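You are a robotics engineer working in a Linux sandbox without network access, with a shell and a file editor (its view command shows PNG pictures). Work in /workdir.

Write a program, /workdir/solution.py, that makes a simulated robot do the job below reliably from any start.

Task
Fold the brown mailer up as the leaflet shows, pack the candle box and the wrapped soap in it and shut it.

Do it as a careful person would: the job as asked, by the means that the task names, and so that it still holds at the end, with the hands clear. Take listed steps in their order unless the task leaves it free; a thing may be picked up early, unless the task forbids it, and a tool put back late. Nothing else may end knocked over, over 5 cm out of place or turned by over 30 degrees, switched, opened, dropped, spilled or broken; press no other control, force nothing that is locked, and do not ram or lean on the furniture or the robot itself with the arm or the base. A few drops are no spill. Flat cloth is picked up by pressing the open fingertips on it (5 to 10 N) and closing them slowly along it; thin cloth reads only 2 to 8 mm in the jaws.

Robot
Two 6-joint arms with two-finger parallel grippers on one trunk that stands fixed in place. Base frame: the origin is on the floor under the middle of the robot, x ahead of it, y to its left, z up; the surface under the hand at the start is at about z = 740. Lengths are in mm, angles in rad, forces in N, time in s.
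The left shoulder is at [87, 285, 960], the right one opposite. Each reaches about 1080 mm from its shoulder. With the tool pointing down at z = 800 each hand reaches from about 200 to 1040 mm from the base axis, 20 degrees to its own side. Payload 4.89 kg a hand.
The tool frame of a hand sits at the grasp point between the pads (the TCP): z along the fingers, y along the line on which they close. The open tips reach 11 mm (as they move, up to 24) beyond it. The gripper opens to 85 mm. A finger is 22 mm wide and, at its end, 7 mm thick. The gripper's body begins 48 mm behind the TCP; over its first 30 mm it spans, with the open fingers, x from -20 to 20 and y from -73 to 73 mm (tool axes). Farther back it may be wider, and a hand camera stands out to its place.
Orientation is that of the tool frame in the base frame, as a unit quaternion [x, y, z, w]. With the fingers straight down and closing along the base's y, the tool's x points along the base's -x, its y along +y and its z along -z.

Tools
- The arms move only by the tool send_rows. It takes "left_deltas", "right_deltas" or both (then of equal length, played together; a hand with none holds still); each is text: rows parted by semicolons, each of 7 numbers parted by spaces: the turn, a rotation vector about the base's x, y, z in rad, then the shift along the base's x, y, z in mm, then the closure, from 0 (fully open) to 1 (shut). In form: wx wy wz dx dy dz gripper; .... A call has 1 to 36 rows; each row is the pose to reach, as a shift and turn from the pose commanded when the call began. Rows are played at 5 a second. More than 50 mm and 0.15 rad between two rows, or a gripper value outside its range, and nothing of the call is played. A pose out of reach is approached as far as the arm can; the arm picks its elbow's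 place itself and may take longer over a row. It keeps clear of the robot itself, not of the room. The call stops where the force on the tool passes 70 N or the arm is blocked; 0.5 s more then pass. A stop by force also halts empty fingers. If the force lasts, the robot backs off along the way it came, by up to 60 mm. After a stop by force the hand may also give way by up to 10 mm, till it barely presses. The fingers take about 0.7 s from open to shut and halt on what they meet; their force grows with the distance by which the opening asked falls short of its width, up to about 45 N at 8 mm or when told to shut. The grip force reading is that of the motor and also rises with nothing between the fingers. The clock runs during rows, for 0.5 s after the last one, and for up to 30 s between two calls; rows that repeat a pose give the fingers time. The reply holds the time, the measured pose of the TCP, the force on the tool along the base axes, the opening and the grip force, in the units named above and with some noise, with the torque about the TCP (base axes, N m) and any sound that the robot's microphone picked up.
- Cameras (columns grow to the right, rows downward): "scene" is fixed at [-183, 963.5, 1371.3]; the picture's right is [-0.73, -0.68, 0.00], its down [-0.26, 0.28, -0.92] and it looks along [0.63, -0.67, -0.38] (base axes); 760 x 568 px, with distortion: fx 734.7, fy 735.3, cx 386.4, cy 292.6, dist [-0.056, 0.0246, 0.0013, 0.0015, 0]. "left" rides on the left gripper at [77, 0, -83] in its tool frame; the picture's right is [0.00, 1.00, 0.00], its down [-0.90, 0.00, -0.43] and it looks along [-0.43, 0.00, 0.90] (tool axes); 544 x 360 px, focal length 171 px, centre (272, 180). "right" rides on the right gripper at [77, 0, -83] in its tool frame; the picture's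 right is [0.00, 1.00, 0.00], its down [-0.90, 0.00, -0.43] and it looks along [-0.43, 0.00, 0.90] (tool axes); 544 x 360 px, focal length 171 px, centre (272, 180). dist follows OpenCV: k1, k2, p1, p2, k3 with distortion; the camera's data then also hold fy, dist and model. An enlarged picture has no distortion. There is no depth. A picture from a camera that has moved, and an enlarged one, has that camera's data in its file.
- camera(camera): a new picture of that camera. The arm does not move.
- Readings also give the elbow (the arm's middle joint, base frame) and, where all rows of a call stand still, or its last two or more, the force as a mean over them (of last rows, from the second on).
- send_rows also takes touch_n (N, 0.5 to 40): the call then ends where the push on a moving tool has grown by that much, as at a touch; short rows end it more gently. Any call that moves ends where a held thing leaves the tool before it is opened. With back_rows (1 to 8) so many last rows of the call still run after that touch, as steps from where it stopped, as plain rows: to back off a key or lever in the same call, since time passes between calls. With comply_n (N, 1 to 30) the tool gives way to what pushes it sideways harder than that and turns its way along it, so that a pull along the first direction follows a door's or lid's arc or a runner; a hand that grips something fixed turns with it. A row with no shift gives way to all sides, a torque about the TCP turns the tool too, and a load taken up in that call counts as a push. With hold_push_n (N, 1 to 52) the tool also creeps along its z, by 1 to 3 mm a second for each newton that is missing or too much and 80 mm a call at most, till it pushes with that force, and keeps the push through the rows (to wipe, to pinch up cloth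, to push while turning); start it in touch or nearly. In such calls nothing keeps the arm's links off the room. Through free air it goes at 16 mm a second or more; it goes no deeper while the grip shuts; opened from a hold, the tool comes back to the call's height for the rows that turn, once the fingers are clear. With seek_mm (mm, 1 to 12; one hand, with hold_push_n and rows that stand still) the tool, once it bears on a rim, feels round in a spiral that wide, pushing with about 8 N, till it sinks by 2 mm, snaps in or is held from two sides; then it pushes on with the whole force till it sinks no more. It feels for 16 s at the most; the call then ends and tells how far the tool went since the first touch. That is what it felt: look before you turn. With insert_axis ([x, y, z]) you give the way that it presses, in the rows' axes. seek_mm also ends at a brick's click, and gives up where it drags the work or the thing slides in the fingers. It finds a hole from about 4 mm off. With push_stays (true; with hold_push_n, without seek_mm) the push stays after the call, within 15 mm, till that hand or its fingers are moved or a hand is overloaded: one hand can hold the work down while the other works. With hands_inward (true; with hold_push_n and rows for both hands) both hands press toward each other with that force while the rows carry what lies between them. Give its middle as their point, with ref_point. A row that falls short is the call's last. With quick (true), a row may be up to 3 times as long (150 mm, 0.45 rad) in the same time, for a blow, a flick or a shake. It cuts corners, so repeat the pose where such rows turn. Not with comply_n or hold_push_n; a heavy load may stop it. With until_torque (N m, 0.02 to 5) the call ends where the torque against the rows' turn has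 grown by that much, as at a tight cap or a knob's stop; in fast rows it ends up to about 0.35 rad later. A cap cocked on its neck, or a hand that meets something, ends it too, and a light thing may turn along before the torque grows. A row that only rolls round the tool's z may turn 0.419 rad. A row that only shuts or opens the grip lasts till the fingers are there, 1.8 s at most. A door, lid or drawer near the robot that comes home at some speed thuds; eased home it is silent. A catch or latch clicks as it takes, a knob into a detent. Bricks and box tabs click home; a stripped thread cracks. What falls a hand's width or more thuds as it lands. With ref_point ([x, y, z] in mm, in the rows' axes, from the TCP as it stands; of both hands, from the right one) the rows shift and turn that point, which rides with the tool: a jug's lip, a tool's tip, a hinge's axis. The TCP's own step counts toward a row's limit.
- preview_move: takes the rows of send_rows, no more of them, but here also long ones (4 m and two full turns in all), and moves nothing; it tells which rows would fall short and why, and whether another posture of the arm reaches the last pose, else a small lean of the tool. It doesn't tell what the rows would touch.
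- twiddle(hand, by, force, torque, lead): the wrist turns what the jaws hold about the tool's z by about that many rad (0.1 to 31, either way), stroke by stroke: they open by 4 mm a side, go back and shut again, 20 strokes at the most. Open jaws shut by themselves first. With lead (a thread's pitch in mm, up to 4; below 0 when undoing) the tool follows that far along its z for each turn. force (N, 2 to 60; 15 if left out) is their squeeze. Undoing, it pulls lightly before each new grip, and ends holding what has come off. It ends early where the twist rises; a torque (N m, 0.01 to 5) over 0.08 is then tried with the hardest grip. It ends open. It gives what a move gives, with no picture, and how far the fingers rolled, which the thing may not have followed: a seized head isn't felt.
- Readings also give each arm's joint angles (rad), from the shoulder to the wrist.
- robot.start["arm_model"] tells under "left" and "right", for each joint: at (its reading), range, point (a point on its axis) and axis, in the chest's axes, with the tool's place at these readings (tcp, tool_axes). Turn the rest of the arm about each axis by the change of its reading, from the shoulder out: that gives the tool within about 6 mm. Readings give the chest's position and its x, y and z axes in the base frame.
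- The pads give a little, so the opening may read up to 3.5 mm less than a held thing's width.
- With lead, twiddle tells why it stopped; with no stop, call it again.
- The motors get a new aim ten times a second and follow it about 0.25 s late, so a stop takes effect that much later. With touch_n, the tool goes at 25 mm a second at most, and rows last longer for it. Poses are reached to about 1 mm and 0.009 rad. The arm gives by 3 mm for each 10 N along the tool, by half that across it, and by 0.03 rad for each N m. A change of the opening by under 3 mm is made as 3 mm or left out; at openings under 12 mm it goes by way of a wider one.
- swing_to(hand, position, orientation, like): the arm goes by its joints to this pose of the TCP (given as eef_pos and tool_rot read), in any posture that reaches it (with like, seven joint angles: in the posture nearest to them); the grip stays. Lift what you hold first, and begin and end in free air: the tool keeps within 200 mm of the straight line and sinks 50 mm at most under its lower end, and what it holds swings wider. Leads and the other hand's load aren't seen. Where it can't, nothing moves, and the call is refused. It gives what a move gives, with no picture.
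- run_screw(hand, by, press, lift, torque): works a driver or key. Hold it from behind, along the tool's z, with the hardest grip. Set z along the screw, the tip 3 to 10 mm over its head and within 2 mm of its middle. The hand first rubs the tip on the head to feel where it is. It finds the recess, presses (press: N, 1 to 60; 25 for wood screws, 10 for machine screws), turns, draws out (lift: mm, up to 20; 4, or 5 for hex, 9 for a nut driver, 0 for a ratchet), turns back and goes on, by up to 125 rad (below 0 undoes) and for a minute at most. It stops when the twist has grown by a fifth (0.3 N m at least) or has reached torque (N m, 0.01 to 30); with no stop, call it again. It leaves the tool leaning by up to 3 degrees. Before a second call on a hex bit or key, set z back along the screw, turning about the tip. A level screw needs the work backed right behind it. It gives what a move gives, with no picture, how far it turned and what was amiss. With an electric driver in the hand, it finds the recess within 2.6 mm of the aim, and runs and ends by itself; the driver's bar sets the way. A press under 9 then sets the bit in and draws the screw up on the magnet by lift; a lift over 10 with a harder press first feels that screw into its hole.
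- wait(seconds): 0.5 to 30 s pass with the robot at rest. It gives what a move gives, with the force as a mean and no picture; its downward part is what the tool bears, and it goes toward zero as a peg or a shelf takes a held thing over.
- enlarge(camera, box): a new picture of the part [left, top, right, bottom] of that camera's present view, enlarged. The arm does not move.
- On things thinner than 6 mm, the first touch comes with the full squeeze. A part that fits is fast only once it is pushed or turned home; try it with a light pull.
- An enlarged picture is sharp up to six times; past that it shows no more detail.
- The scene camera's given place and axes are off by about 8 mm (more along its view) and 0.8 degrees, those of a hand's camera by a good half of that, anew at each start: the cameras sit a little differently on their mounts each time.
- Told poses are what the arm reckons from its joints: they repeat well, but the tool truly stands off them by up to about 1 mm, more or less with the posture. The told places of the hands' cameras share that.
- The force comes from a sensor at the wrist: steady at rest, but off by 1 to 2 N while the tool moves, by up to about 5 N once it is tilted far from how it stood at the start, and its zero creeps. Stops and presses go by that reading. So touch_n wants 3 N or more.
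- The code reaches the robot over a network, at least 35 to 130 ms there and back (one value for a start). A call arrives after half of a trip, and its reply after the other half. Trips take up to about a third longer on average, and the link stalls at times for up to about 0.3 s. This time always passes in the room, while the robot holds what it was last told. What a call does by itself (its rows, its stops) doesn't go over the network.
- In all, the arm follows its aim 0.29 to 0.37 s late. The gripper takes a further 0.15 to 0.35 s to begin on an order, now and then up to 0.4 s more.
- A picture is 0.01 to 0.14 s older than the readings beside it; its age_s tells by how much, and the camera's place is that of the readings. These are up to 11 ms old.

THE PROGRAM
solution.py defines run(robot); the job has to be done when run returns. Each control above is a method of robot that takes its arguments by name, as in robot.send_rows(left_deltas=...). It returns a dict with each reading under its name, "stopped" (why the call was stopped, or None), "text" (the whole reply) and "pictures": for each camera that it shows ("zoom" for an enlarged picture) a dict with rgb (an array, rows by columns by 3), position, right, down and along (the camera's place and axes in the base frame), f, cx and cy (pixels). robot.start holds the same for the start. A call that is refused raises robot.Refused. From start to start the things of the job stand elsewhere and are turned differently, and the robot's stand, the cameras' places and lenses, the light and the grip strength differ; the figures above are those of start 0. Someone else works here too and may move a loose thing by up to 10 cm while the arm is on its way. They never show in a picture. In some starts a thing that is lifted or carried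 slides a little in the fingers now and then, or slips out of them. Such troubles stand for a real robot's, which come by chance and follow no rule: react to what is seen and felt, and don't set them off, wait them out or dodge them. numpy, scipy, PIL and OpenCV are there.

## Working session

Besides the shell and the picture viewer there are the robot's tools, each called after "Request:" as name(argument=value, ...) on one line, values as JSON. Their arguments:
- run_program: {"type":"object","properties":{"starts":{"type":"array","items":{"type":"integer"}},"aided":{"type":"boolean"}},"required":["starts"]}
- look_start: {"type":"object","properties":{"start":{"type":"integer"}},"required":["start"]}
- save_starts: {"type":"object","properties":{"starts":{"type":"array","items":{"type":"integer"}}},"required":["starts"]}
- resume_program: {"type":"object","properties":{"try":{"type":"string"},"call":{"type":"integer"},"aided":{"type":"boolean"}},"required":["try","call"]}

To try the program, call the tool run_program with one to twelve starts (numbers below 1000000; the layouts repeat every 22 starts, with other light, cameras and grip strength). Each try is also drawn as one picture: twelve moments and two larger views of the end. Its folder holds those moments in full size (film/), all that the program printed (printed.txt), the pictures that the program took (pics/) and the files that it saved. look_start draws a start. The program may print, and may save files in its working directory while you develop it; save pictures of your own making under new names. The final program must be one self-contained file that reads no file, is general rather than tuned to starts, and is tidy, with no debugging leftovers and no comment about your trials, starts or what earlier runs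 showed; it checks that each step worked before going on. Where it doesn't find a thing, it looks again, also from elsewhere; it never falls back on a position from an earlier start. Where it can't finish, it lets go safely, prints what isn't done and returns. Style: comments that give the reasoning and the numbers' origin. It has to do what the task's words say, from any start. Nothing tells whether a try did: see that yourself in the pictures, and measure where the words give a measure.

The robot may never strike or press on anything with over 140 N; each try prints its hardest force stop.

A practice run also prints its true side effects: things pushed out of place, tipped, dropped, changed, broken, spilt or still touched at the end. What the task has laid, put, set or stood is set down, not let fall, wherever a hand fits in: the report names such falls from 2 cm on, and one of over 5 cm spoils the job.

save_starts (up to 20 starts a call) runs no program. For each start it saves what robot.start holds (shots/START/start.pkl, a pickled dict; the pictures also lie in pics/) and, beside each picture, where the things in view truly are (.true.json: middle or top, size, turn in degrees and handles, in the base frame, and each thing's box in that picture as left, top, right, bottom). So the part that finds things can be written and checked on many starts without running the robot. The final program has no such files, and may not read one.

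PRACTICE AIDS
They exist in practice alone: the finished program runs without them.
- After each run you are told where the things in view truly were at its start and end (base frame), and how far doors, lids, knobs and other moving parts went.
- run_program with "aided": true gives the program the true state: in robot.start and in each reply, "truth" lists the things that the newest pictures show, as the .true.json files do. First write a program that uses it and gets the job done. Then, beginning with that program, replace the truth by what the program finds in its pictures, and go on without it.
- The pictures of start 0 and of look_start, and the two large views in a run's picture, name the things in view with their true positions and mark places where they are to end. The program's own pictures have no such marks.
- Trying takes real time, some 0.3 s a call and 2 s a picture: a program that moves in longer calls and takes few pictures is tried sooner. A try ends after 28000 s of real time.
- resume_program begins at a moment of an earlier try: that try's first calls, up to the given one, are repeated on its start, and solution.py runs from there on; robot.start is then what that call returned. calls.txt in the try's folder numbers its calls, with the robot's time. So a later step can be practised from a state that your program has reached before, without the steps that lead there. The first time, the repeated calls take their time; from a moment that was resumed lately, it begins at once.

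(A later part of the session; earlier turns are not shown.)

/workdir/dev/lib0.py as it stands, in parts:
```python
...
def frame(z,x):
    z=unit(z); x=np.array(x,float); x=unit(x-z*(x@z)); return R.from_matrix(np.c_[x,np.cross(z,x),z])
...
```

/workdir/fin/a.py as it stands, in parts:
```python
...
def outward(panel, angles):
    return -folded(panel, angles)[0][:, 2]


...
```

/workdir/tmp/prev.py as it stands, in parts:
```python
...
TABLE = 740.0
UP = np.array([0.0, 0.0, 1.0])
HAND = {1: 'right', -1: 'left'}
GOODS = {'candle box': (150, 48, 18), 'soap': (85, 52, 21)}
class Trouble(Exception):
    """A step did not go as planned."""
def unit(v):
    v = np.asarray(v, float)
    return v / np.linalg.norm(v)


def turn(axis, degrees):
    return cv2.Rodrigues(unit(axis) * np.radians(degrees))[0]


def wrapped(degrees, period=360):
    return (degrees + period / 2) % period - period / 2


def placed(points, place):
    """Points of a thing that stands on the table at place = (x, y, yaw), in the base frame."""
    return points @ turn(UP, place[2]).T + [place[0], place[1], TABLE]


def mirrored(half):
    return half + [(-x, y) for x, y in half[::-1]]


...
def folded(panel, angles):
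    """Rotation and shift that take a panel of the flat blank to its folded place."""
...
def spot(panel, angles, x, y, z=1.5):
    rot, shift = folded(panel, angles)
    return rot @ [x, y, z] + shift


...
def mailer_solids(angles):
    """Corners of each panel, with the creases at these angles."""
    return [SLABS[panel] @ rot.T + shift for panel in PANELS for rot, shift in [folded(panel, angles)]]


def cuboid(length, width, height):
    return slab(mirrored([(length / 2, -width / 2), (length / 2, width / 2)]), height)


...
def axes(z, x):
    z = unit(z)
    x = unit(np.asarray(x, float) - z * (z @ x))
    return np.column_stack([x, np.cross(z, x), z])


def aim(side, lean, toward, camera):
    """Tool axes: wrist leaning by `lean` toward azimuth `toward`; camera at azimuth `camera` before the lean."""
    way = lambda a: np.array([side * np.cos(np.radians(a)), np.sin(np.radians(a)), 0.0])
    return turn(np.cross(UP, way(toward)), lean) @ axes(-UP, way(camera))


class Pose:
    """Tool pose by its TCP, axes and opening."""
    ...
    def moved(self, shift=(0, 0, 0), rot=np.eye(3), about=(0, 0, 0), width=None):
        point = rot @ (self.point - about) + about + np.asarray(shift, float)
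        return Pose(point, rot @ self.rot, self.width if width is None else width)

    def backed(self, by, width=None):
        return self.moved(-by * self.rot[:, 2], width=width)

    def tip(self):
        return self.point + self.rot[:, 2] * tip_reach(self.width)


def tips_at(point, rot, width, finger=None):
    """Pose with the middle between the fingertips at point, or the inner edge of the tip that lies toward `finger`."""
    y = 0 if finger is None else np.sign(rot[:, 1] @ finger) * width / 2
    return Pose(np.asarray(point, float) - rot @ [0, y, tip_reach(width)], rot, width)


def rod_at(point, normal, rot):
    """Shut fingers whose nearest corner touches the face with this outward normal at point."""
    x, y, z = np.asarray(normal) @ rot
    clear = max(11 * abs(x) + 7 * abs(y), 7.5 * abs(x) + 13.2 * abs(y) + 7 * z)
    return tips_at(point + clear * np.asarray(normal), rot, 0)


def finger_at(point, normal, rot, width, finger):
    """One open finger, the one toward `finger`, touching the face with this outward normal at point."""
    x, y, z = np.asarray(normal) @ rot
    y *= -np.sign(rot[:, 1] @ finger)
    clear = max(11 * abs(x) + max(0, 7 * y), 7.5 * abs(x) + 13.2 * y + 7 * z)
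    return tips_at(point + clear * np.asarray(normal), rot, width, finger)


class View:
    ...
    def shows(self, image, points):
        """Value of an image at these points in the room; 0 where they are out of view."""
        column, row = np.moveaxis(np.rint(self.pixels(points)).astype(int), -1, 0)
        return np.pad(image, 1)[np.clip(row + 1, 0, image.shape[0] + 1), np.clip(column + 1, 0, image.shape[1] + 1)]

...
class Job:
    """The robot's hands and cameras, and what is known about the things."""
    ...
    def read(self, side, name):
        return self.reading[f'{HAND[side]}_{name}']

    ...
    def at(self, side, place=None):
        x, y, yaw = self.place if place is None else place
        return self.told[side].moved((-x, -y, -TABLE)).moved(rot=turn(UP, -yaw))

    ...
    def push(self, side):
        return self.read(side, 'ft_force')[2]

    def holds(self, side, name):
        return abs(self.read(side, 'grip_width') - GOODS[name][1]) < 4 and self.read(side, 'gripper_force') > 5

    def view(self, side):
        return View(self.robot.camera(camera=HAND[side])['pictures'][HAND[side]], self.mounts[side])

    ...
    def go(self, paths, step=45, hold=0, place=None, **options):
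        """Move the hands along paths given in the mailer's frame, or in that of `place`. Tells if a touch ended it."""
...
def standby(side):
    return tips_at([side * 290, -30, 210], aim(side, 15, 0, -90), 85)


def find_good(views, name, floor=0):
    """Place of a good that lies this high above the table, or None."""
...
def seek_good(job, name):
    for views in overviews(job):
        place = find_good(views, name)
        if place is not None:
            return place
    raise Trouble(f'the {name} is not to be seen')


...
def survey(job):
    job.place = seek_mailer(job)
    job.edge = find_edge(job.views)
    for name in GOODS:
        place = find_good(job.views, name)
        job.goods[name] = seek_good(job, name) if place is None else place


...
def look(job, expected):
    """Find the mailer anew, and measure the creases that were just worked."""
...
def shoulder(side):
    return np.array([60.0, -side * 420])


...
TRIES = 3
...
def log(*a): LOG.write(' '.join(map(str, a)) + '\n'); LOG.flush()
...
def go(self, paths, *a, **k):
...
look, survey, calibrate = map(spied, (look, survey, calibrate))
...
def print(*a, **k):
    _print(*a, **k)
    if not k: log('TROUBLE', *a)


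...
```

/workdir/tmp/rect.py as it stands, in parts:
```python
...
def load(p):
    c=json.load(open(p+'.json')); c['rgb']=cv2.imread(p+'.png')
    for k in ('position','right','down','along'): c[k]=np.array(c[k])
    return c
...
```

```bash
cd /workdir; cat > fin/b.py <<'E'


# ---- Holding the card ------------------------------------------------------------------------------------------------

def press_pose(side, x, y, width, lean=5, toward=-90, camera=-90):
    """Fingertips with their lowest edge on the flat card."""
    pose = tips_at([side * x, y, 3], aim(side, lean, toward, camera), width)
    return pose.moved(UP * 11 * abs(pose.rot[2, 0]))


def bear_down(job, side, pose):
    """Press until the hand moves again. A fresh crease takes 0.3 N m, 5 N at a wall's top; 32 N outweigh that."""
    job.go({side: [pose]}, hold=9, hold_push_n=32, push_stays=True, insert_axis=[0, 0, -1])
    if job.push(side) < 20 or abs(job.height(side) - pose.tip()[2]) > 8:
        raise Trouble('the holding hand has missed the card')
    job.holder = side


def hold_down(job, side, pose):
    job.go({side: [pose.moved(UP * 90), pose.moved(UP * 12), pose.moved(UP * 3)]})
    bear_down(job, side, pose)


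def let_up(job, side, height=100):
    """The first 20 only unload the arm, which gives by 4 for each 10 N."""
    job.go({side: [job.at(side).moved(UP * 20)]}, step=8)
    job.go({side: [job.at(side).moved(UP * height)]})


def hold_rim(job, side):
    """Hold the finished tray by both fingertips on top of a side wall, which spans x = 101.5 to 110.

    The fingers stay outside x = 101, where the lid's wing passes. The lean keeps the hand's body clear of the lid,
    and is well short of the 29 degrees at which the pads slide on card.
    """
    pose = tips_at([side * 111.5, -18, 65], aim(side, 17, 0, 0), 60)
    job.go({side: [pose.backed(70), pose.backed(5)]})
    bear_down(job, side, pose)


def leave_rim(job, side):
    job.go({side: [job.at(side).moved(UP * 20)]}, step=8)
    job.go({side: [job.at(side).backed(70)]})


def check_pinch(job, side):
    """One layer of card reads about 3."""
    if not 1.2 < job.read(side, 'grip_width') < 7:
        raise Trouble('the fingers have missed the card')


def grip_front(job, side):
    """Pinch the front wall from above, beside its thumb notch, and set it upright. It may lean out by 25 degrees."""
    def pose(y, width):
        return tips_at([side * 45, y, 38], aim(side, 25, 0, 0), width)

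    job.go({side: [pose(-66, 60).backed(100), pose(-66, 60)]})
    job.go({side: [pose(-62, 0)]}, hold=5)
    check_pinch(job, side)
    job.go({side: [pose(-61.5, 0).moved(-2 * UP)]}, hold=1)  # 2 down keep the base on the table


def let_go(job, side):
    pose = job.at(side)
    job.go({side: [pose.moved(width=40)]}, hold=3)
    job.go({side: [pose.backed(90, 40)]})


def drag(job, side, place):
    """Draw the mailer to a place by its front wall."""
    job.go({side: [standby(side)]})  # if it stands askew, this brings the hand round in front of the lid
    grip_front(job, side)
    grip = job.at(side)
    job.place = place
    job.go({side: [grip]}, step=15, hold=1)
    let_go(job, side)
    look(job, {})


def centre(job):
    """Keep the mailer between the arms: well on the table, but no farther out than they reach over it."""
    wanted = np.array([min(job.edge + 170, 680), 0, -90])
    if np.linalg.norm(job.place[:2] - wanted[:2]) > 25 or abs(wrapped(job.place[2] - wanted[2])) > 8:
        drag(job, -1, wanted)


# ---- Handling the goods ----------------------------------------------------------------------------------------------

# Height of the underside, and y, of each good in the mailer. Side by side they would leave no room for the fingers,
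# so the soap goes on the candle box: 42 high under a lid at 62. The offsets keep the hand clear of the open lid.
STACK = {'candle box': (3, -4), 'soap': (21, -6)}


def grasp_frame(place):
    """The hand for a good, and the good's place with that of its two yaws which keeps the wrist mid-range."""
    side = 1 if place[1] < 0 else -1
    easy = -90 - side * 45
    return side, np.array([place[0], place[1], easy + wrapped(place[2] - easy, 180)])


def grasp(name, side, place, width):
    """Pose across a good's width, in its frame, with the fingertips 11 below its top and 3 or more over the table.

    Near the end of its reach the wrist leans toward the shoulder, which gains 4.5 a degree. It leans mainly along
    the good, since that keeps the pads flat on it.
    """
    home = turn(UP, -place[2])[:2, :2] @ (shoulder(side) - place[:2])
    way = unit(home) * [16, 1]
    lean = way * max(np.linalg.norm(home) - 905, 0) / 4.5 / (way @ unit(home))
    lean = np.clip(lean, (-28, -9), (28, 9))
    rot = cv2.Rodrigues(np.radians([-lean[1], lean[0], 0]))[0] @ aim(side, 0, 0, 0)
    return tips_at([0, 0, max(GOODS[name][2] - 11, 3 + abs(rot[2, :2]) @ [11, 47])], rot, width)


def outline_in_mailer(job, name):
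    corners = placed(cuboid(*GOODS[name]), job.goods[name])
    return ((corners - [*job.place[:2], 0]) @ turn(UP, job.place[2]))[:, :2]


def lies_inside(job, name):
    """Within the walls, with 7 to spare for the error of seeing."""
    return (abs(outline_in_mailer(job, name)) < (108, 68)).all()


def make_room(job, name):
    """Draw the tray away from a good that lies too near it for the open hand."""
    x, y = outline_in_mailer(job, name).mean(axis=0)
    if abs(x) < 230 and abs(y) < 200:
        side = -1 if x > 0 else 1
        shift = turn(UP, job.place[2]) @ [side * min(260 - abs(x), 140), 0, 0]
        drag(job, side, job.place + [*shift[:2], 0])


def take(job, name):
    """Grip a good across its width; returns the hand and the grip in the good's frame.

    The good may have been moved, so the hand looks again from just above it, each time from another point, and
    feels its way down.
    """
    for shift in (0, -25, 20, 0):
        if ('outer', -1) in job.angles:  # the tray is finished
            make_room(job, name)
        side, place = grasp_frame(job.goods[name])
        job.go({side: [grasp(name, side, place, 85).moved((shift, shift, 120))]}, hold=1, place=place)
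        seen = find_good([job.view(side)], name)
        job.goods[name] = seek_good(job, name) if seen is None else seen
        if seen is None or np.linalg.norm(seen[:2] - place[:2]) > 30:
            continue
        job.goods[name] = place = np.array([*seen[:2], place[2] + wrapped(seen[2] - place[2], 180)])
        grip = grasp(name, side, place, GOODS[name][1] - 2)  # squeezes with about 17 N, gently enough for a carton
        wide = grasp(name, side, place, 80)
        job.go({side: [wide.moved(UP * 22)]}, step=30, place=place)
        if not job.go({side: [wide]}, step=5, place=place, touch_n=5):
            job.go({side: [grasp(name, side, place, grip.width + 6)] * 3 + [grip]}, hold=4, place=place)
            if job.holds(side, name):
                job.load = side, name, grip
                return side, grip
        job.go({side: [wide.moved(UP * 10)]}, hold=3, place=place)
    raise Trouble(f'no grip on the {name}')


def set_down(job, side, grip, place):
    """Lower a good until it touches, and open just far enough to leave it."""
    job.load = None
    job.go({side: [grip]}, step=4, hold=1, place=place, touch_n=4)
    pose = job.at(side, place).moved(width=grip.width + 8)
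    job.go({side: [pose]}, hold=3, place=place)
    job.go({side: [pose.moved(UP * 100)]}, step=15, place=place)


def move_good(job, name, target):
    side, grip = take(job, name)
    place = np.array([*target, job.goods[name][2]])
    job.go({side: [grip.moved(UP * 25)]}, step=10, place=job.goods[name])
    job.go({side: [grip.moved(UP * 25), grip.moved(UP * 10)]}, step=25, place=place)
    set_down(job, side, grip, place)
    job.goods[name] = place


def pack(job, name):
    """Lay a good in the mailer and see that it is there. It is carried low, and lifted only to pass the 66 rim."""
    floor, y = STACK[name]
    centre(job)
    side = 1
    if not lies_inside(job, name):
        side, grip = take(job, name)
        job.go({side: [grip.moved(UP * 40)]}, step=15, place=job.goods[name])
        way = ((270, 40), (200, 80), (0, 80), (0, floor + 15))
        job.go({side: [grip.moved((side * x, y, z)) for x, z in way]}, step=20)
        set_down(job, side, grip.moved((0, y, floor + 3)), job.place)
    above = tips_at([0, -10, 130], aim(side, 0, 0, 0), 55)
    job.go({side: [above]}, hold=1)
    seen = find_good([job.view(side)], name, floor)
    job.go({side: [above.moved((side * 190, -10, 20))]})
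    job.goods[name] = seek_good(job, name) if seen is None else seen
    if not lies_inside(job, name):
        raise Trouble(f'the {name} does not lie in the mailer')


# ---- Sliding the blank to the table's edge ---------------------------------------------------------------------------

# Points on the outer panels. A press there grips the card at that point alone, so that two of them can turn it.
PRESS_SPOTS = np.array([(x, y, 0) for x, y in mirrored(
    [(60, -100), (135, -88), (140, 0), (208, 0), (135, 88), (120, 185), (50, 268)])])


def slides(place, edge):
    """Places through which the blank is slid, with at most 60 degrees of turn for each touch-down.

    At the last one the base lies on the table and most of the front wall overhangs, so a finger can get under it.
    """
    twist = wrapped(-90 - place[2])
    count = int(abs(twist) / 60) + 1
    return [np.array([edge + (72 if k == count else 120), 0, place[2] + twist * k / count])
            for k in range(1, count + 1)]


def aligned(job):
    return abs(job.place[0] - job.edge - 74) < 11 and abs(job.place[1]) < 30 and abs(wrapped(job.place[2] + 90)) < 4


def clear_the_way(job):
    """Move a good aside if the blank would sweep it or it lies where the hands will work."""
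    cell = 5
    cells = np.stack(np.meshgrid(np.arange(0, 1200, cell), np.arange(-800, 800, cell), TABLE), axis=-1)[:, :, 0]

    def covered(solids, places):
        image = np.zeros(cells.shape[:2], np.uint8)
        for place in places:
            for solid in solids:
                corners = np.rint((placed(solid, place) - cells[0, 0])[:, :2] / cell).astype(np.int32)
                cv2.fillConvexPoly(image, cv2.convexHull(corners), 1)
        return image > 0

    stops = [job.place] + slides(job.place, job.edge)
    needed = covered(mailer_solids({}), [p for a, b in zip(stops, stops[1:]) for p in np.linspace(a, b, 15)])
    needed |= abs(cells[..., 1]) < 330  # half the blank's width and a hand
    bare = np.any([view.shows(view.masks['table'], cells) for view in job.views], axis=0)
    for name, (length, width, height) in GOODS.items():
        side, place = grasp_frame(job.goods[name])
        if not (covered([cuboid(length + 30, width + 30, height)], [place]) & needed).any():
            continue
        # The nearest bare place with 30 to spare all round, on the hand's own side and easily reached.
        room = cv2.distanceTransform((bare & ~needed).astype(np.uint8), cv2.DIST_L2, 5) * cell
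        reach = np.linalg.norm(cells[..., :2] - shoulder(side), axis=-1)
        merit = np.minimum(room, length / 2 + 30) - 0.03 * np.linalg.norm(cells[..., :2] - place[:2], axis=-1)
        merit[(reach > 850) | (side * cells[..., 1] > 0)] = -np.inf
        move_good(job, name, cells[np.unravel_index(merit.argmax(), merit.shape)][:2])


def slide_blank(job):
    """Press on the two spots that stay farthest apart, on the table and within reach, and slide to the next stop."""
    start, end = job.place, slides(job.place, job.edge)[0]
    way = np.linspace(start, end, 12)
    tracks = np.array([placed(PRESS_SPOTS, place)[:, :2] for place in way])
    fit = {s: ((tracks[..., 0] > job.edge + 20) & (np.linalg.norm(tracks - shoulder(s), axis=-1) < 970)).all(axis=0)
           for s in HAND}
    apart = (tracks[:, :, None, 1] - tracks[:, None, :, 1]).min(axis=0) * np.outer(fit[-1], fit[1])
    if apart.max() < 130:  # a hand's width
        raise Trouble('the hands cannot both get on the blank')
    spots = dict(zip((-1, 1), PRESS_SPOTS[list(np.unravel_index(apart.argmax(), apart.shape))]))
    across = turn(UP, -90 - (start[2] + end[2]) / 2)
    tips = {s: press_pose(s, 0, 0, 0, 18, -50).moved(spots[s], across) for s in HAND}
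    job.go({s: [tips[s].moved(UP * 110)] for s in HAND})
    job.go({s: [tips[s].moved(UP * 30)] for s in HAND}, step=30)
    job.go({s: [tips[s].moved(UP * -5)] for s in HAND}, step=6, hold=2)  # 5 too deep make about 12 N
    job.go({s: [tips[s].moved((x, y, -5), turn(UP, yaw)) for x, y, yaw in way] for s in HAND},
           step=15, hold=1, place=(0, 0, 0))
    job.place = end
    job.go({s: [tips[s].moved(UP * 15), tips[s].moved(UP * 60)] for s in HAND}, step=10)


def align(job):
    for _ in range(6):
        clear_the_way(job)
        if aligned(job):
            return
        slide_blank(job)
        look(job, {})
    raise Trouble('the blank does not come to the edge')


# ---- Front and back wall (leaflet, picture 2) ------------------------------------------------------------------------

def pinch_front(angle, width, radius=36, off=0):
    """Left fingers astride the front wall's free edge; the wrist is turned out by 18 degrees for reach."""
    rot, _ = folded('front', {'front': angle})
    point = spot('front', {'front': angle}, -45, -61.5 - radius, 1.5 + off)
    return tips_at(point, axes(rot[:, 1] + [0.32, 0, 0], [-1, 0, 0]), width)


def fold_front(job):
    """Lift the overhanging wall on the lower finger, pinch it and bend it over; it springs back to about 76."""
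    align(job)
    hold_down(job, 1, press_pose(1, 62, 15, 50, 30, 0, 0))
    rot = aim(-1, 35, -90, 0)
    under = [tips_at([-45, y, z], rot, 85, -UP) for y, z in ((-150, 60), (-145, 0), (-130, -12), (-118, -11))]
    job.go({-1: under})
    job.go({-1: [tips_at(spot('front', {'front': a}, -45, -124, 0) + 12 * rot[:, 2], rot, 85, -UP)
                 for a in (5, 10, 20, 30, 40, 50)]}, step=8)
    # The lower pad stays on the card while the fingers shut.
    job.go({-1: [pinch_front(55, w, 36 + w * 11 / 85, w / 2 - 1.5) for w in (85, 70, 55, 40, 25, 12)]
            + [pinch_front(55, 0)]}, step=8, hold=4)
    check_pinch(job, -1)
    let_up(job, 1)  # the pinch holds the blank now, and the wall needs the room
    job.go({1: [standby(1)]})
    # Any farther, and the wall's ears would be bent back on the side strips.
    job.go({-1: [pinch_front(a, 0) for a in np.linspace(55, 146, 12)]}, step=8, hold=2)
    job.go({-1: [pinch_front(a, 0) for a in np.linspace(146, 80, 8)]}, step=8)
    let_go(job, -1)


def under_tuck(angle, width=85):
    """The right hand's lower finger under the tuck flap's corner, with the back wall at this angle.

    `off` allows for the finger's slant and for the lid's sag under the load.
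    """
    x = np.interp(angle, (7, 40), (68, 58))
    off = np.interp(angle, (7, 40, 60, 90, 112), (18, 26, 21, 11, 12))
    return tips_at(spot('lid', {'back': angle}, x, 267, -off), aim(1, 52, 0, -90), width, -UP)


def on_back(angle, y=112):
    """Shut right fingers on the outside of the lid (y = 267) or, lower down, of the back wall (y = 112)."""
    rot = aim(1, np.interp(y, (112, 267), (40, 50)), np.interp(y, (112, 190, 267), (25, 25, 5)), 180)
    point = spot('lid', {'back': angle}, np.interp(y, (112, 267), (30, 60)), y, 0)
    return rod_at(point, outward('back', {'back': angle}), rot)


def raise_lid(job):
    """Get a finger under the lid's end and break the back wall's crease with that long lever; it rests near 45."""
    grip_front(job, -1)
    grip = job.at(-1)
    start = under_tuck(6.8)
    # Tipped by 10 degrees about its left end, the blank lifts the tuck flap's right corner by 55.
    job.go({-1: [grip.moved(rot=turn((0, -1, 0), 10), about=(-241, 0, 0))],
            1: [start.moved((70, 15, 100)), start.moved((55, 15, 0))]}, step=30)
    job.go({1: [start.moved((25, 0, 0)), start]}, step=15)
    job.go({-1: [grip]}, step=8)
    let_go(job, -1)
    hold_down(job, -1, press_pose(-1, 50, -18, 70, 0))
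    job.go({1: [under_tuck(a) for a in np.linspace(8, 98, 12)]}, step=20, hold=1)
    job.go({1: [under_tuck(a) for a in np.linspace(98, 42, 6)]}, step=20)
    let_up(job, -1)


def fold_back(job):
    """Bend the back wall over the base, held by the left strip's end where the lid passes clear of the hand."""
    angle = job.angles.get('back', 0)
    if angle < 25:
        raise_lid(job)
        angle = 42
    else:
        job.go({1: [under_tuck(angle).moved((80, 0, 0)), under_tuck(angle)]}, step=30)
    hold_down(job, -1, press_pose(-1, 205, 0, 85, 25, 0, 0))
    job.go({1: [under_tuck(a) for a in np.linspace(angle, 105, 8)] + [under_tuck(108, 0)]}, step=20, hold=1)
    job.go({1: [on_back(112, 267)]}, step=20)
    # From here on the lid's own crease would give first, so the fingers slide down onto the wall. It lags them by
    # about 13 degrees and so ends where the front wall did.
    job.go({1: [on_back(a, y) for a, y in np.linspace((112, 267), (122, 112), 4)]}, step=12, hold=1)
    job.go({1: [on_back(a) for a in np.linspace(122, 158, 7)]}, step=5, hold=3)
    job.go({1: [on_back(a) for a in np.linspace(158, 115, 5)]
            + [on_back(115).moved((40, 70, 10)), on_back(115).moved((190, 70, 100))]}, step=20)
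    let_up(job, -1)
    # These creases are no longer quite flat: from now on they are fitted too.
    job.angles.update({'lid': 0, **{('back ear', s): -6 for s in HAND}, **{('front ear', s): -4 for s in HAND}})


# ---- Ears (picture 3) ------------------------------------------------------------------------------------------------

# Angle of an ear, and the lean and azimuth at which the hand stays behind it and clear of the walls and the lid.
EAR_AIMS = {'back': ((0, 45, 25), (45, 45, 0), (90, 40, -20), (130, 30, -45), (165, 22, -70)),
            'front': ((0, 40, -30), (45, 40, -20), (90, 40, 0), (130, 30, 20), (165, 20, 50))}


def on_ear(side, wall, angle, gap=0):
    """Shut fingers on an ear's outside, low and near its end. The push swings the ear's wall along a little."""
    panel, way = (wall + ' ear', side), 1 if wall == 'back' else -1
    angles = {wall: np.interp(angle, (-30, 0, 90, 150), (80, 88, 86, 70)), panel: angle}
    keys = np.array(EAR_AIMS[wall])
    lean, toward = (np.interp(angle, keys[:, 0], keys[:, k]) for k in (1, 2))
    point = spot(panel, angles, side * 147, way * 82, -gap)
    return rod_at(point, outward(panel, angles), aim(side, lean, toward, -90))


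def fold_ears(job, side):
    """Push both ears of a side round until they nearly lie on their walls; they spring back to about square."""
    centre(job)
    hold_down(job, -side, press_pose(-side, 45, -8, 60, 0))
    for wall in ('back', 'front'):
        start, end = on_ear(side, wall, -25, 10), on_ear(side, wall, 65).backed(110)
        job.go({side: [start.backed(30).moved(UP * 80), start.backed(30), start]})
        job.go({side: [on_ear(side, wall, a) for a in np.linspace(-25, 165, 16)]}, step=10, hold=1)
        job.go({side: [on_ear(side, wall, a) for a in np.linspace(165, 65, 7)] + [end]}, step=20)
    let_up(job, -side)


# ---- Double side walls (pictures 4 and 5) ----------------------------------------------------------------------------

# Stations for on_side. CREASE stands the outer wall up against the ears, then pushes close above its top, so that
# the lower of the two creases there takes first. ROLL takes the inner wall over the ears and down inside them.
CREASE = ((55, 0, 0, 46, 35), (70, 0, 0, 35, 35), (88, 0, 0, 16, 33), (90, 20, 4, 16, 28), (90, 45, 6, 16, 18),
          (90, 66, 8, 16, 10))
ROLL = ((48, 35, 0, 42, 40), (62, 55, 0, 42, 38), (75, 65, 0, 42, 35), (85, 78, 4, 40, 30), (86, 88, 10, 38, 20),
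        (87, 90, 24, 37, 10), (88, 90, 40, 38, 3), (89, 90, 55, 42, 0), (90, 90, 70, 49, 0))


def on_side(side, outer, top, inner, radius, lean, finger, gap=0):
    """The outer (+1) or inner (-1) finger on a strip with these three angles, `radius` from its last crease.

    While the inner finger rolls the strip, the other keeps 7 outside the outer wall: there it stops the wall from
    swinging back, and does not rub on it.
    """
    angles = {('outer', side): outer, ('top', side): top, ('inner', side): inner}
    point = spot(('inner', side), angles, side * (178 + radius), -8, -gap)
    width = 75 if finger > 0 else 65 if outer < 80 else (117 - side * point[0]) / np.cos(np.radians(lean))
    return finger_at(point, outward(('inner', side), angles), aim(side, lean, 0, -90), width, [finger * side, 0, 0])


def push_ears_in(job, side):
    """An ear that stands splayed out would lie under the rising outer wall and block it."""
    def pose(x, z):
        return tips_at([side * x, 0, z], aim(side, 12, -65, 0), 26)

    job.go({side: [pose(165, 110), pose(165, 30)]})
    job.go({side: [pose(110, 30), pose(110, 30), pose(130, 30), pose(150, 110)]}, step=15)


def crease_side(job, side):
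    """The other hand tips the mailer until the strip's end is 34 up; a finger goes under it and breaks its creases."""
    grip = job.at(-side)
    rot = aim(side, 35, 0, -90)
    lifted = [tips_at(spot(('inner', side), {('outer', side): a}, side * 238.5, -8, 0) + 12 * rot[:, 2], rot, 85, -UP)
              for a in np.linspace(7, 50, 7)]
    pivot = 241 if side == 1 else 110  # the far end: a strip that is still flat, or the finished wall
    tilt = np.degrees(34 / (238 + pivot))
    job.go({-side: [grip.moved(rot=turn((0, -side, 0), tilt), about=(-side * pivot, 0, 0))],
            side: [lifted[0].moved((side * 30, 0, 100)), lifted[0].moved((side * 30, 0, 0))]}, step=30)
    job.go({side: lifted[:1]}, step=10)
    job.go({-side: [grip]}, step=6)
    job.go({side: lifted}, step=12)
    job.go({side: [on_side(side, *k, 1) for k in CREASE]}, step=5, hold=2)
    job.go({side: [on_side(side, *k, 1) for k in ((90, 35, 0, 16, 20), (70, 35, 0, 25, 30), (45, 35, 0, 35, 35))]
            + [on_side(side, 45, 35, 0, 35, 35, 1, 30)]}, step=10)


def on_ears(side, angle, gap=0):
    """One fingertip on the upper edge of each ear of a side, with their walls at this angle."""
    x, y, z = spot(('back ear', side), {'back': angle, ('back ear', side): 82}, side * 152, 111)
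    return tips_at([x, 0, z + gap], aim(side, 0, 0, 0), 2 * y - 7)


def press_ears(job, side):
    """Leave the front wall and press both ears down, which draws the front and the back wall upright."""
    job.go({side: [job.at(side).moved(width=40)]}, hold=3)
    job.go({side: [job.at(side).backed(70), on_ears(side, 62, 40), on_ears(side, 62, 6)]})
    job.go({side: [on_ears(side, a, -1) for a in np.linspace(62, 91, 24)] + [on_ears(side, 91, -3)]}, step=3, hold=2)
    if job.push(side) < 3:
        raise Trouble('the fingers have missed the ears')


def raise_side(job, side):
    if job.angles.get(('inner', side), 0) < 35:
        start = on_side(side, *ROLL[0], -1, 20)
        job.go({side: [start.moved((0, 0, 30)), start] + [on_side(side, *k, -1) for k in ROLL[:4]]}, step=8)
    else:  # a strip that is curled already is stood up by its outer wall
        job.go({side: [tips_at([side * x, -8, z], aim(side, 35, 0, -90), 55, -UP)
                       for x, z in ((175, 100), (175, 45), (115, 45))]}, step=8)


def astride_wall(side, width):
    return tips_at([side * 104.9, -8, 20], aim(side, 0, 0, -90), width)


def squeeze(job, side, pose):
    """Press the double wall flat, which brings its tabs over their slots. Three layers of card read 9 to 10."""
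    job.go({side: [pose(13), pose(0)]}, step=1.5, hold=4)
    if not 6 < job.read(side, 'grip_width') < 16:
        raise Trouble('the double wall is not between the fingers')


def roll_side(job, side):
    """Roll the strip over the ears and squeeze it.

    Until the first side (the right) is shut, the long walls lean out and lift their ears into the strip's way, so
    the other hand holds them upright. It eases off as the strip comes down, which would jam on walls that lean in.
    """
    if side == 1:
        press_ears(job, -side)
    raise_side(job, side)
    if side == 1:
        job.go({-side: [on_ears(-side, 91, 3)]}, hold=1)
    job.go({side: [on_side(side, *k, -1) for k in ROLL[4:]]}, step=5, hold=1)
    job.go({side: [astride_wall(side, 30).moved((-side * 8, 0, 0))]}, step=3)
    squeeze(job, side, partial(astride_wall, side))
    if side == 1:
        let_up(job, -side, 40)
        grip_front(job, -side)


def palm_on(side, x, height, width):
    """Fingers astride the wall and leaning along it, with the palm's edge, 50 behind the TCP, at this height."""
    rot = aim(side, 38, -90, -90)
    return Pose([side * x, -17, height] - rot @ [11, 0, -50], rot, width)


def latch(job, side):
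    """Push the tabs home with the palm on the wall's top: the pads alone would slide before the tabs give.

    The hand swings out by 12 degrees so that its inner finger keeps the tabs over their slots. The push rises in
    stages, by the arm's give of 0.42 for each N, and stays under the 70 N at which the arm stops itself.
    """
    def swung(height, angle):
        return palm_on(side, 105, height, 24).moved(rot=turn((0, -side, 0), angle), about=(side * 105, -17, height))

    job.go({side: [astride_wall(side, 24)]}, hold=3)
    job.go({side: [swung(71, 0)]}, step=6)
    squeeze(job, side, partial(palm_on, side, 104.9, 71))
    job.go({side: [swung(71, 0)]}, hold=3)
    job.go({side: [swung(64, 0)] + [swung(64, a) for a in np.linspace(2, 12, 6)]}, step=2, hold=1)
    for force in (35, 48, 56, 62, 64, 64):
        with suppress(Trouble):  # the jolt of the tabs snapping in may stop the arm; the click tells
            job.go({side: [job.at(side).moved(-UP * 0.42 * (force - job.push(side)))]}, step=2, hold=8)
        if job.clicked and force > 35:  # the tabs click part way in, and 48 N seat them
            break
    job.go({side: [swung(72, 0)]}, step=6)
    job.go({side: [palm_on(side, 105, 72, 40).backed(80)]})
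    if not job.clicked:
        raise Trouble('the tabs have not clicked home')


def fold_side(job, side):
    """Make one double wall, going on from the state in which the strip was last seen."""
    centre(job)
    grip_front(job, -side)
    job.clicked = False
    outer = job.angles.get(('outer', side), 0)
    if outer < 25:
        push_ears_in(job, side)
        crease_side(job, side)
    if outer < 80:
        roll_side(job, side)
    else:
        job.go({side: [astride_wall(side, 50).moved(UP * 90), astride_wall(side, 50)]}, step=15)
        squeeze(job, side, partial(astride_wall, side))
    latch(job, side)
    let_go(job, -side)
    # The wall now holds its ears, and with them the long walls, square.
    job.angles.update({'front': 89.5, 'back': 89.5, ('front ear', side): 89.5, ('back ear', side): 89.5})


# ---- Wings, tuck flap and lid (pictures 6 and 7) ---------------------------------------------------------------------

WING_AIMS = ((0, 40, 40), (45, 45, 20), (90, 48, -10), (130, 42, -45), (165, 32, -75))  # as EAR_AIMS


def on_wing(side, angle, gap=0):
    """Shut fingers on a wing's outside, near its end. The push rocks the lid forward, then back."""
    panel = ('wing', side)
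    angles = {'back': 90, 'lid': np.interp(angle, (0, 20, 90, 165), (0, 8, 0, -9)), panel: angle}
    keys = np.array(WING_AIMS)
    lean, toward = (np.interp(angle, keys[:, 0], keys[:, k]) for k in (1, 2))
    return rod_at(spot(panel, angles, side * 137, 180, -gap), outward(panel, angles), aim(side, lean, toward, -90))


def fold_wing(job, side):
    """Lay the wing right onto the lid, so that it springs back no farther than square and passes inside the wall."""
    centre(job)
    hold_rim(job, -side)
    start, end = on_wing(side, -5, 12), on_wing(side, 65).backed(80)
    job.go({side: [start.moved((side * 70, 20, 70)), start.moved((side * 10, 15, 10)), start]})
    job.go({side: [on_wing(side, a) for a in np.linspace(-5, 168, 15)]}, step=10, hold=2)
    job.go({side: [on_wing(side, a) for a in np.linspace(165, 65, 7)] + [end]}, step=20)
    leave_rim(job, -side)


def pinch_tuck(lid, tuck, width=0):
    """Right fingers over the tuck flap's end, with their tips 17 from its crease."""
    angles = {'back': 90, 'lid': lid, 'tuck': tuck}
    rot, _ = folded('tuck', angles)
    return tips_at(spot('tuck', angles, 20, 244.1 + 17), axes(-rot[:, 1], [1, 0, 0]), width)


def crease_tuck(job):
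    """Break the flap's crease, then the lid's, so that both are soft when the lid is shut.

    The keys are (lid, flap). The lid leans back while the flap is bent, which gives the wrist room; the last key is
    where both come to rest.
    """
    hold_rim(job, -1)
    keys = ((job.angles['lid'], job.angles.get('tuck', 0)), (-14, 30), (-14, 94), (56, 10), (28, 40))
    start, end = pinch_tuck(*keys[0], 50), pinch_tuck(*keys[-1], 40)
    job.go({1: [start.backed(55).moved((120, -20, 0)), start.backed(55), start]})
    job.go({1: [pinch_tuck(*keys[0])]}, hold=5)
    check_pinch(job, 1)
    for a, b in zip(keys, keys[1:]):
        job.go({1: [pinch_tuck(*k) for k in np.linspace(a, b, 9)]}, hold=1)
    job.go({1: [end]}, hold=3)
    job.go({1: [end.backed(60), end.backed(60).moved((150, 0, 0))]})
    leave_rim(job, -1)


def astride_flap(lid, tuck, radius, width, past):
    """One fingertip on the lid; the other pad on the flap, `radius` from its crease and `past` behind the tip."""
    angles = {'back': 90, 'lid': lid, 'tuck': tuck}
    rot, shift = folded('lid', angles)
    point = spot('tuck', angles, 15, 244.1 + radius, 0)
    slope = np.arcsin((point - shift) @ rot[:, 2] / np.hypot(width, past)) + np.arctan(past / width)
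    chord = np.cos(slope) * rot[:, 1] + np.sin(slope) * rot[:, 2]
    along = np.cross([1, 0, 0], chord)
    return tips_at(point + past * along, axes(along, [1, 0, 0]), width, chord)


def on_lid(angle, radius):
    """The right hand's far finger on the lid; the near one hangs in front of the mailer."""
    angles = {'back': 90, 'lid': angle}
    return finger_at(spot('lid', angles, 15, 124.3 + radius, 0), outward('lid', angles), aim(1, 0, 0, 0), 54, [0, 1, 0])


def shut(job):
    """Curl the flap under the lid, steer it in behind the front wall and press the lid home.

    The front pad hooks the flap's end (54 from its crease), since a push on its face would only swing the lid back.
    At 122 degrees the end passes inside the front wall, which it reaches with the lid at 64.
    """
    hold_rim(job, -1)
    lid, tuck = job.angles['lid'], job.angles['tuck']
    if lid < 64:
        low = min(lid + 10, 55)
        curl = ((lid, tuck, 61, 85, 13), (lid + 3, tuck + 4, 54, 85, 13), (low, 100, 54, 85, 10),
                (low, 112, 46, 70, 0), (low, 122, 33, 54, 0))
        enter = ((62, 122, 32, 54, 0), (67, 117, 31, 54, 0), (72, 111, 27, 54, 0), (76, 106, 22, 54, 0))
        start = astride_flap(*curl[0])
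        job.go({1: [start.moved((120, -30, 70)), start.moved((0, -10, 50)), start.backed(15)]})
        job.go({1: [start] + [astride_flap(*k) for a, b in zip(curl, curl[1:]) for k in np.linspace(a, b, 5)[1:]]},
               step=6, hold=1)
        job.go({1: [astride_flap(*k) for k in np.linspace(curl[-1], enter[0], 4)]}, step=6, hold=1)
        job.go({1: [astride_flap(*k) for k in enter[1:]]}, step=5, hold=1)
    else:
        job.go({1: [on_lid(lid, 85).moved(UP * 80)]})
    job.go({1: [on_lid(77, 85), on_lid(84, 103)]}, step=5)
    job.go({1: [on_lid(91, 103)]}, step=2, hold=3)  # by position: nothing under the lid stops it when it is level
    job.go({1: [on_lid(91, 103).moved(UP * 70)]}, step=10)
    leave_rim(job, -1)


# ---- The whole job ---------------------------------------------------------------------------------------------------

class Step(NamedTuple):
    words: str
    action: Callable
    creases: dict = {}  # angles at which the creases that it works should come to rest
    least: dict = {}  # angles that the pictures must show for the next step to work
    by_feel: bool = True  # whether the pictures alone are no proof, so that the action's own checks must pass too


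def ears_step(side):
    ears = [('back ear', side), ('front ear', side)]
    return Step(f'fold the {HAND[side]} ears', partial(fold_ears, side=side),
                dict.fromkeys(ears, 85), dict.fromkeys(ears, 65))


def side_step(side):
    return Step(f'roll and latch the {HAND[side]} wall', partial(fold_side, side=side),
                {('outer', side): 89.6, ('top', side): 93.7, ('inner', side): 85.7}, {('outer', side): 80})


def wing_step(side):
    return Step(f'fold the {HAND[side]} wing', partial(fold_wing, side=side),
                {('wing', side): 90}, {('wing', side): 75}, False)


STEPS = [
    Step('slide the blank to the edge', align),
    Step('calibrate the cameras', calibrate),
    Step('fold the front wall', fold_front, {'front': 76}, {'front': 60}, False),
    Step('fold the back wall', fold_back, {'back': 74}, {'back': 58}, False),
    ears_step(1), ears_step(-1),
    side_step(1), side_step(-1),
    *(Step(f'pack the {name}', partial(pack, name=name)) for name in GOODS),
    wing_step(-1), wing_step(1),
    Step('crease the tuck flap', crease_tuck, {'lid': 27, 'tuck': 40}, {'tuck': 22}, False),
    Step('shut the lid', shut, {'lid': 90, 'tuck': 90}, {'lid': 82}, False),
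]


def retreat(job):
    """Let go safely: a good that is still held goes back where it lay, then each low hand opens and draws out."""
    load, job.load, job.holder = job.load, None, None
    if load and job.holds(*load[:2]):
        side, name, grip = load
        with suppress(Trouble):
            job.go({side: [job.at(side).moved(UP * max(0, 100 - job.height(side)))]}, step=20)
            job.go({side: [grip.moved(UP * 90), grip.moved(UP * 10)]}, step=20, place=job.goods[name])
            set_down(job, side, grip, job.goods[name])
    for side in HAND:
        if job.height(side) < 205:  # below standby
            for back, up in ((0, 0), (70, 0), (0, 60)):
                with suppress(Trouble):
                    pose = job.at(side).backed(back, max(job.told[side].width, 40))
                    job.go({side: [pose.moved(UP * up)]}, step=15, hold=2)
    if load:
        job.goods[load[1]] = seek_good(job, load[1])


def carry_out(job, step):
    """Do a step, look at what came of it, and try again from the state that is seen until it is right."""
    for _ in range(TRIES):
        smooth = True
        try:
            step.action(job)
        except Trouble as trouble:
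            print(f'Trying to {step.words}: {trouble}.')
            smooth = False
            retreat(job)
        look(job, step.creases)
        if not all(job.angles[hinge] > angle for hinge, angle in step.least.items()):
            print(f'Trying to {step.words}: the fold has not taken.')
        elif smooth or not step.by_feel:
            return
    raise Trouble(f'{TRIES} tries to {step.words} have failed')


def run(robot):
    job, to_do = Job(robot), list(STEPS)
    try:
        survey(job)
        while to_do:
            carry_out(job, to_do[0])
            to_do.pop(0)
    except Trouble as trouble:
        with suppress(Trouble):
            retreat(job)
        print(f'Stopped, since {trouble}. Not done: {", ".join(step.words for step in to_do)}.')
    else:
        print('The mailer is folded, packed and shut.')
E
cp solution.py tmp/prev.py; cat fin/a.py fin/b.py > final.py; awk 'length>120{print FILENAME":"NR": "length}' final.py; wc final.py; python3 -m pyflakes final.py 2>&1 | head
cat > tmp/eq.py <<'E'
# same rows from the old and the tidy code, against a robot that just follows
import sys,copy,numpy as np
sys.path[:0]=['.','tmp']
import final as F, prev as P
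from scipy.spatial.transform import Rotation as R
class Fake:
    Refused=KeyError
    def __init__(s):
        s.p={'left':[np.array([686.,409,1062]),R.from_quat([0,1,0,0]),85],'right':[np.array([690.,-186,979]),R.from_quat([0,1,0,0]),85]}; s.log=[]; s.start=s.rd()
    def rd(s):
        o={'text':'click','stopped':None}
        for h,(p,r,w) in s.p.items(): o.update({h+'_eef_pos':p,h+'_tool_rot':r.as_quat(),h+'_grip_width':max(w,6.5),h+'_ft_force':[0,0,30],h+'_gripper_force':10})
        return o
    def send_rows(s,**k):
        s.log.append(k)
        for h in s.p:
            if h+'_deltas' in k:
                v=np.array(k[h+'_deltas'].split(';')[-1].split(),float); p,r,w=s.p[h]; s.p[h]=[p+v[3:6],R.from_rotvec(v[:3])*r,85*(1-v[6])]
        return s.rd()
def play(M):
    f=Fake(); j=(M.Job)(f)
    if M is P: M.Job.go=P._go
    M.look=lambda job,e: job.angles.update(e); M.Job.view=lambda s,side: None; M.clear_the_way=lambda j: None
    M.find_good=lambda v,n,fl=0: j.goods[n] if not fl else np.array([680.,0,-90])
    j.place,j.edge,j.goods=np.array([700.,30,20]),500,{'candle box':np.array([900.,450,30]),'soap':np.array([700.,-400,10])}
    M.move_good(j,'soap',np.array([700,-450.]))
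    for st in M.STEPS:
        if st.words.startswith(('find','calib')): continue
        st.action(j); j.angles.update(st.creases)
    j.angles.update({'lid':70,'back':50,('outer',1):60,('inner',1):50,('outer',-1):85}); M.shut(j); M.fold_back(j); M.fold_side(j,1); M.fold_side(j,-1); M.take(j,'candle box') if 0 else 0; M.retreat(j)
    return f.log
a,b=play(P),play(F); print(len(a),len(b),sum(x!=y for x,y in zip(a,b)))
E
python3 tmp/eq.py; rm -f log.txt
```

```text
 1302  8526 62686 final.py
python3.13: No module named pyflakes
268 268 0
```

```bash
cd /workdir; cp final.py solution.py; python3 -c "import solution; print(len(solution.STEPS))"
```

```text
14
```

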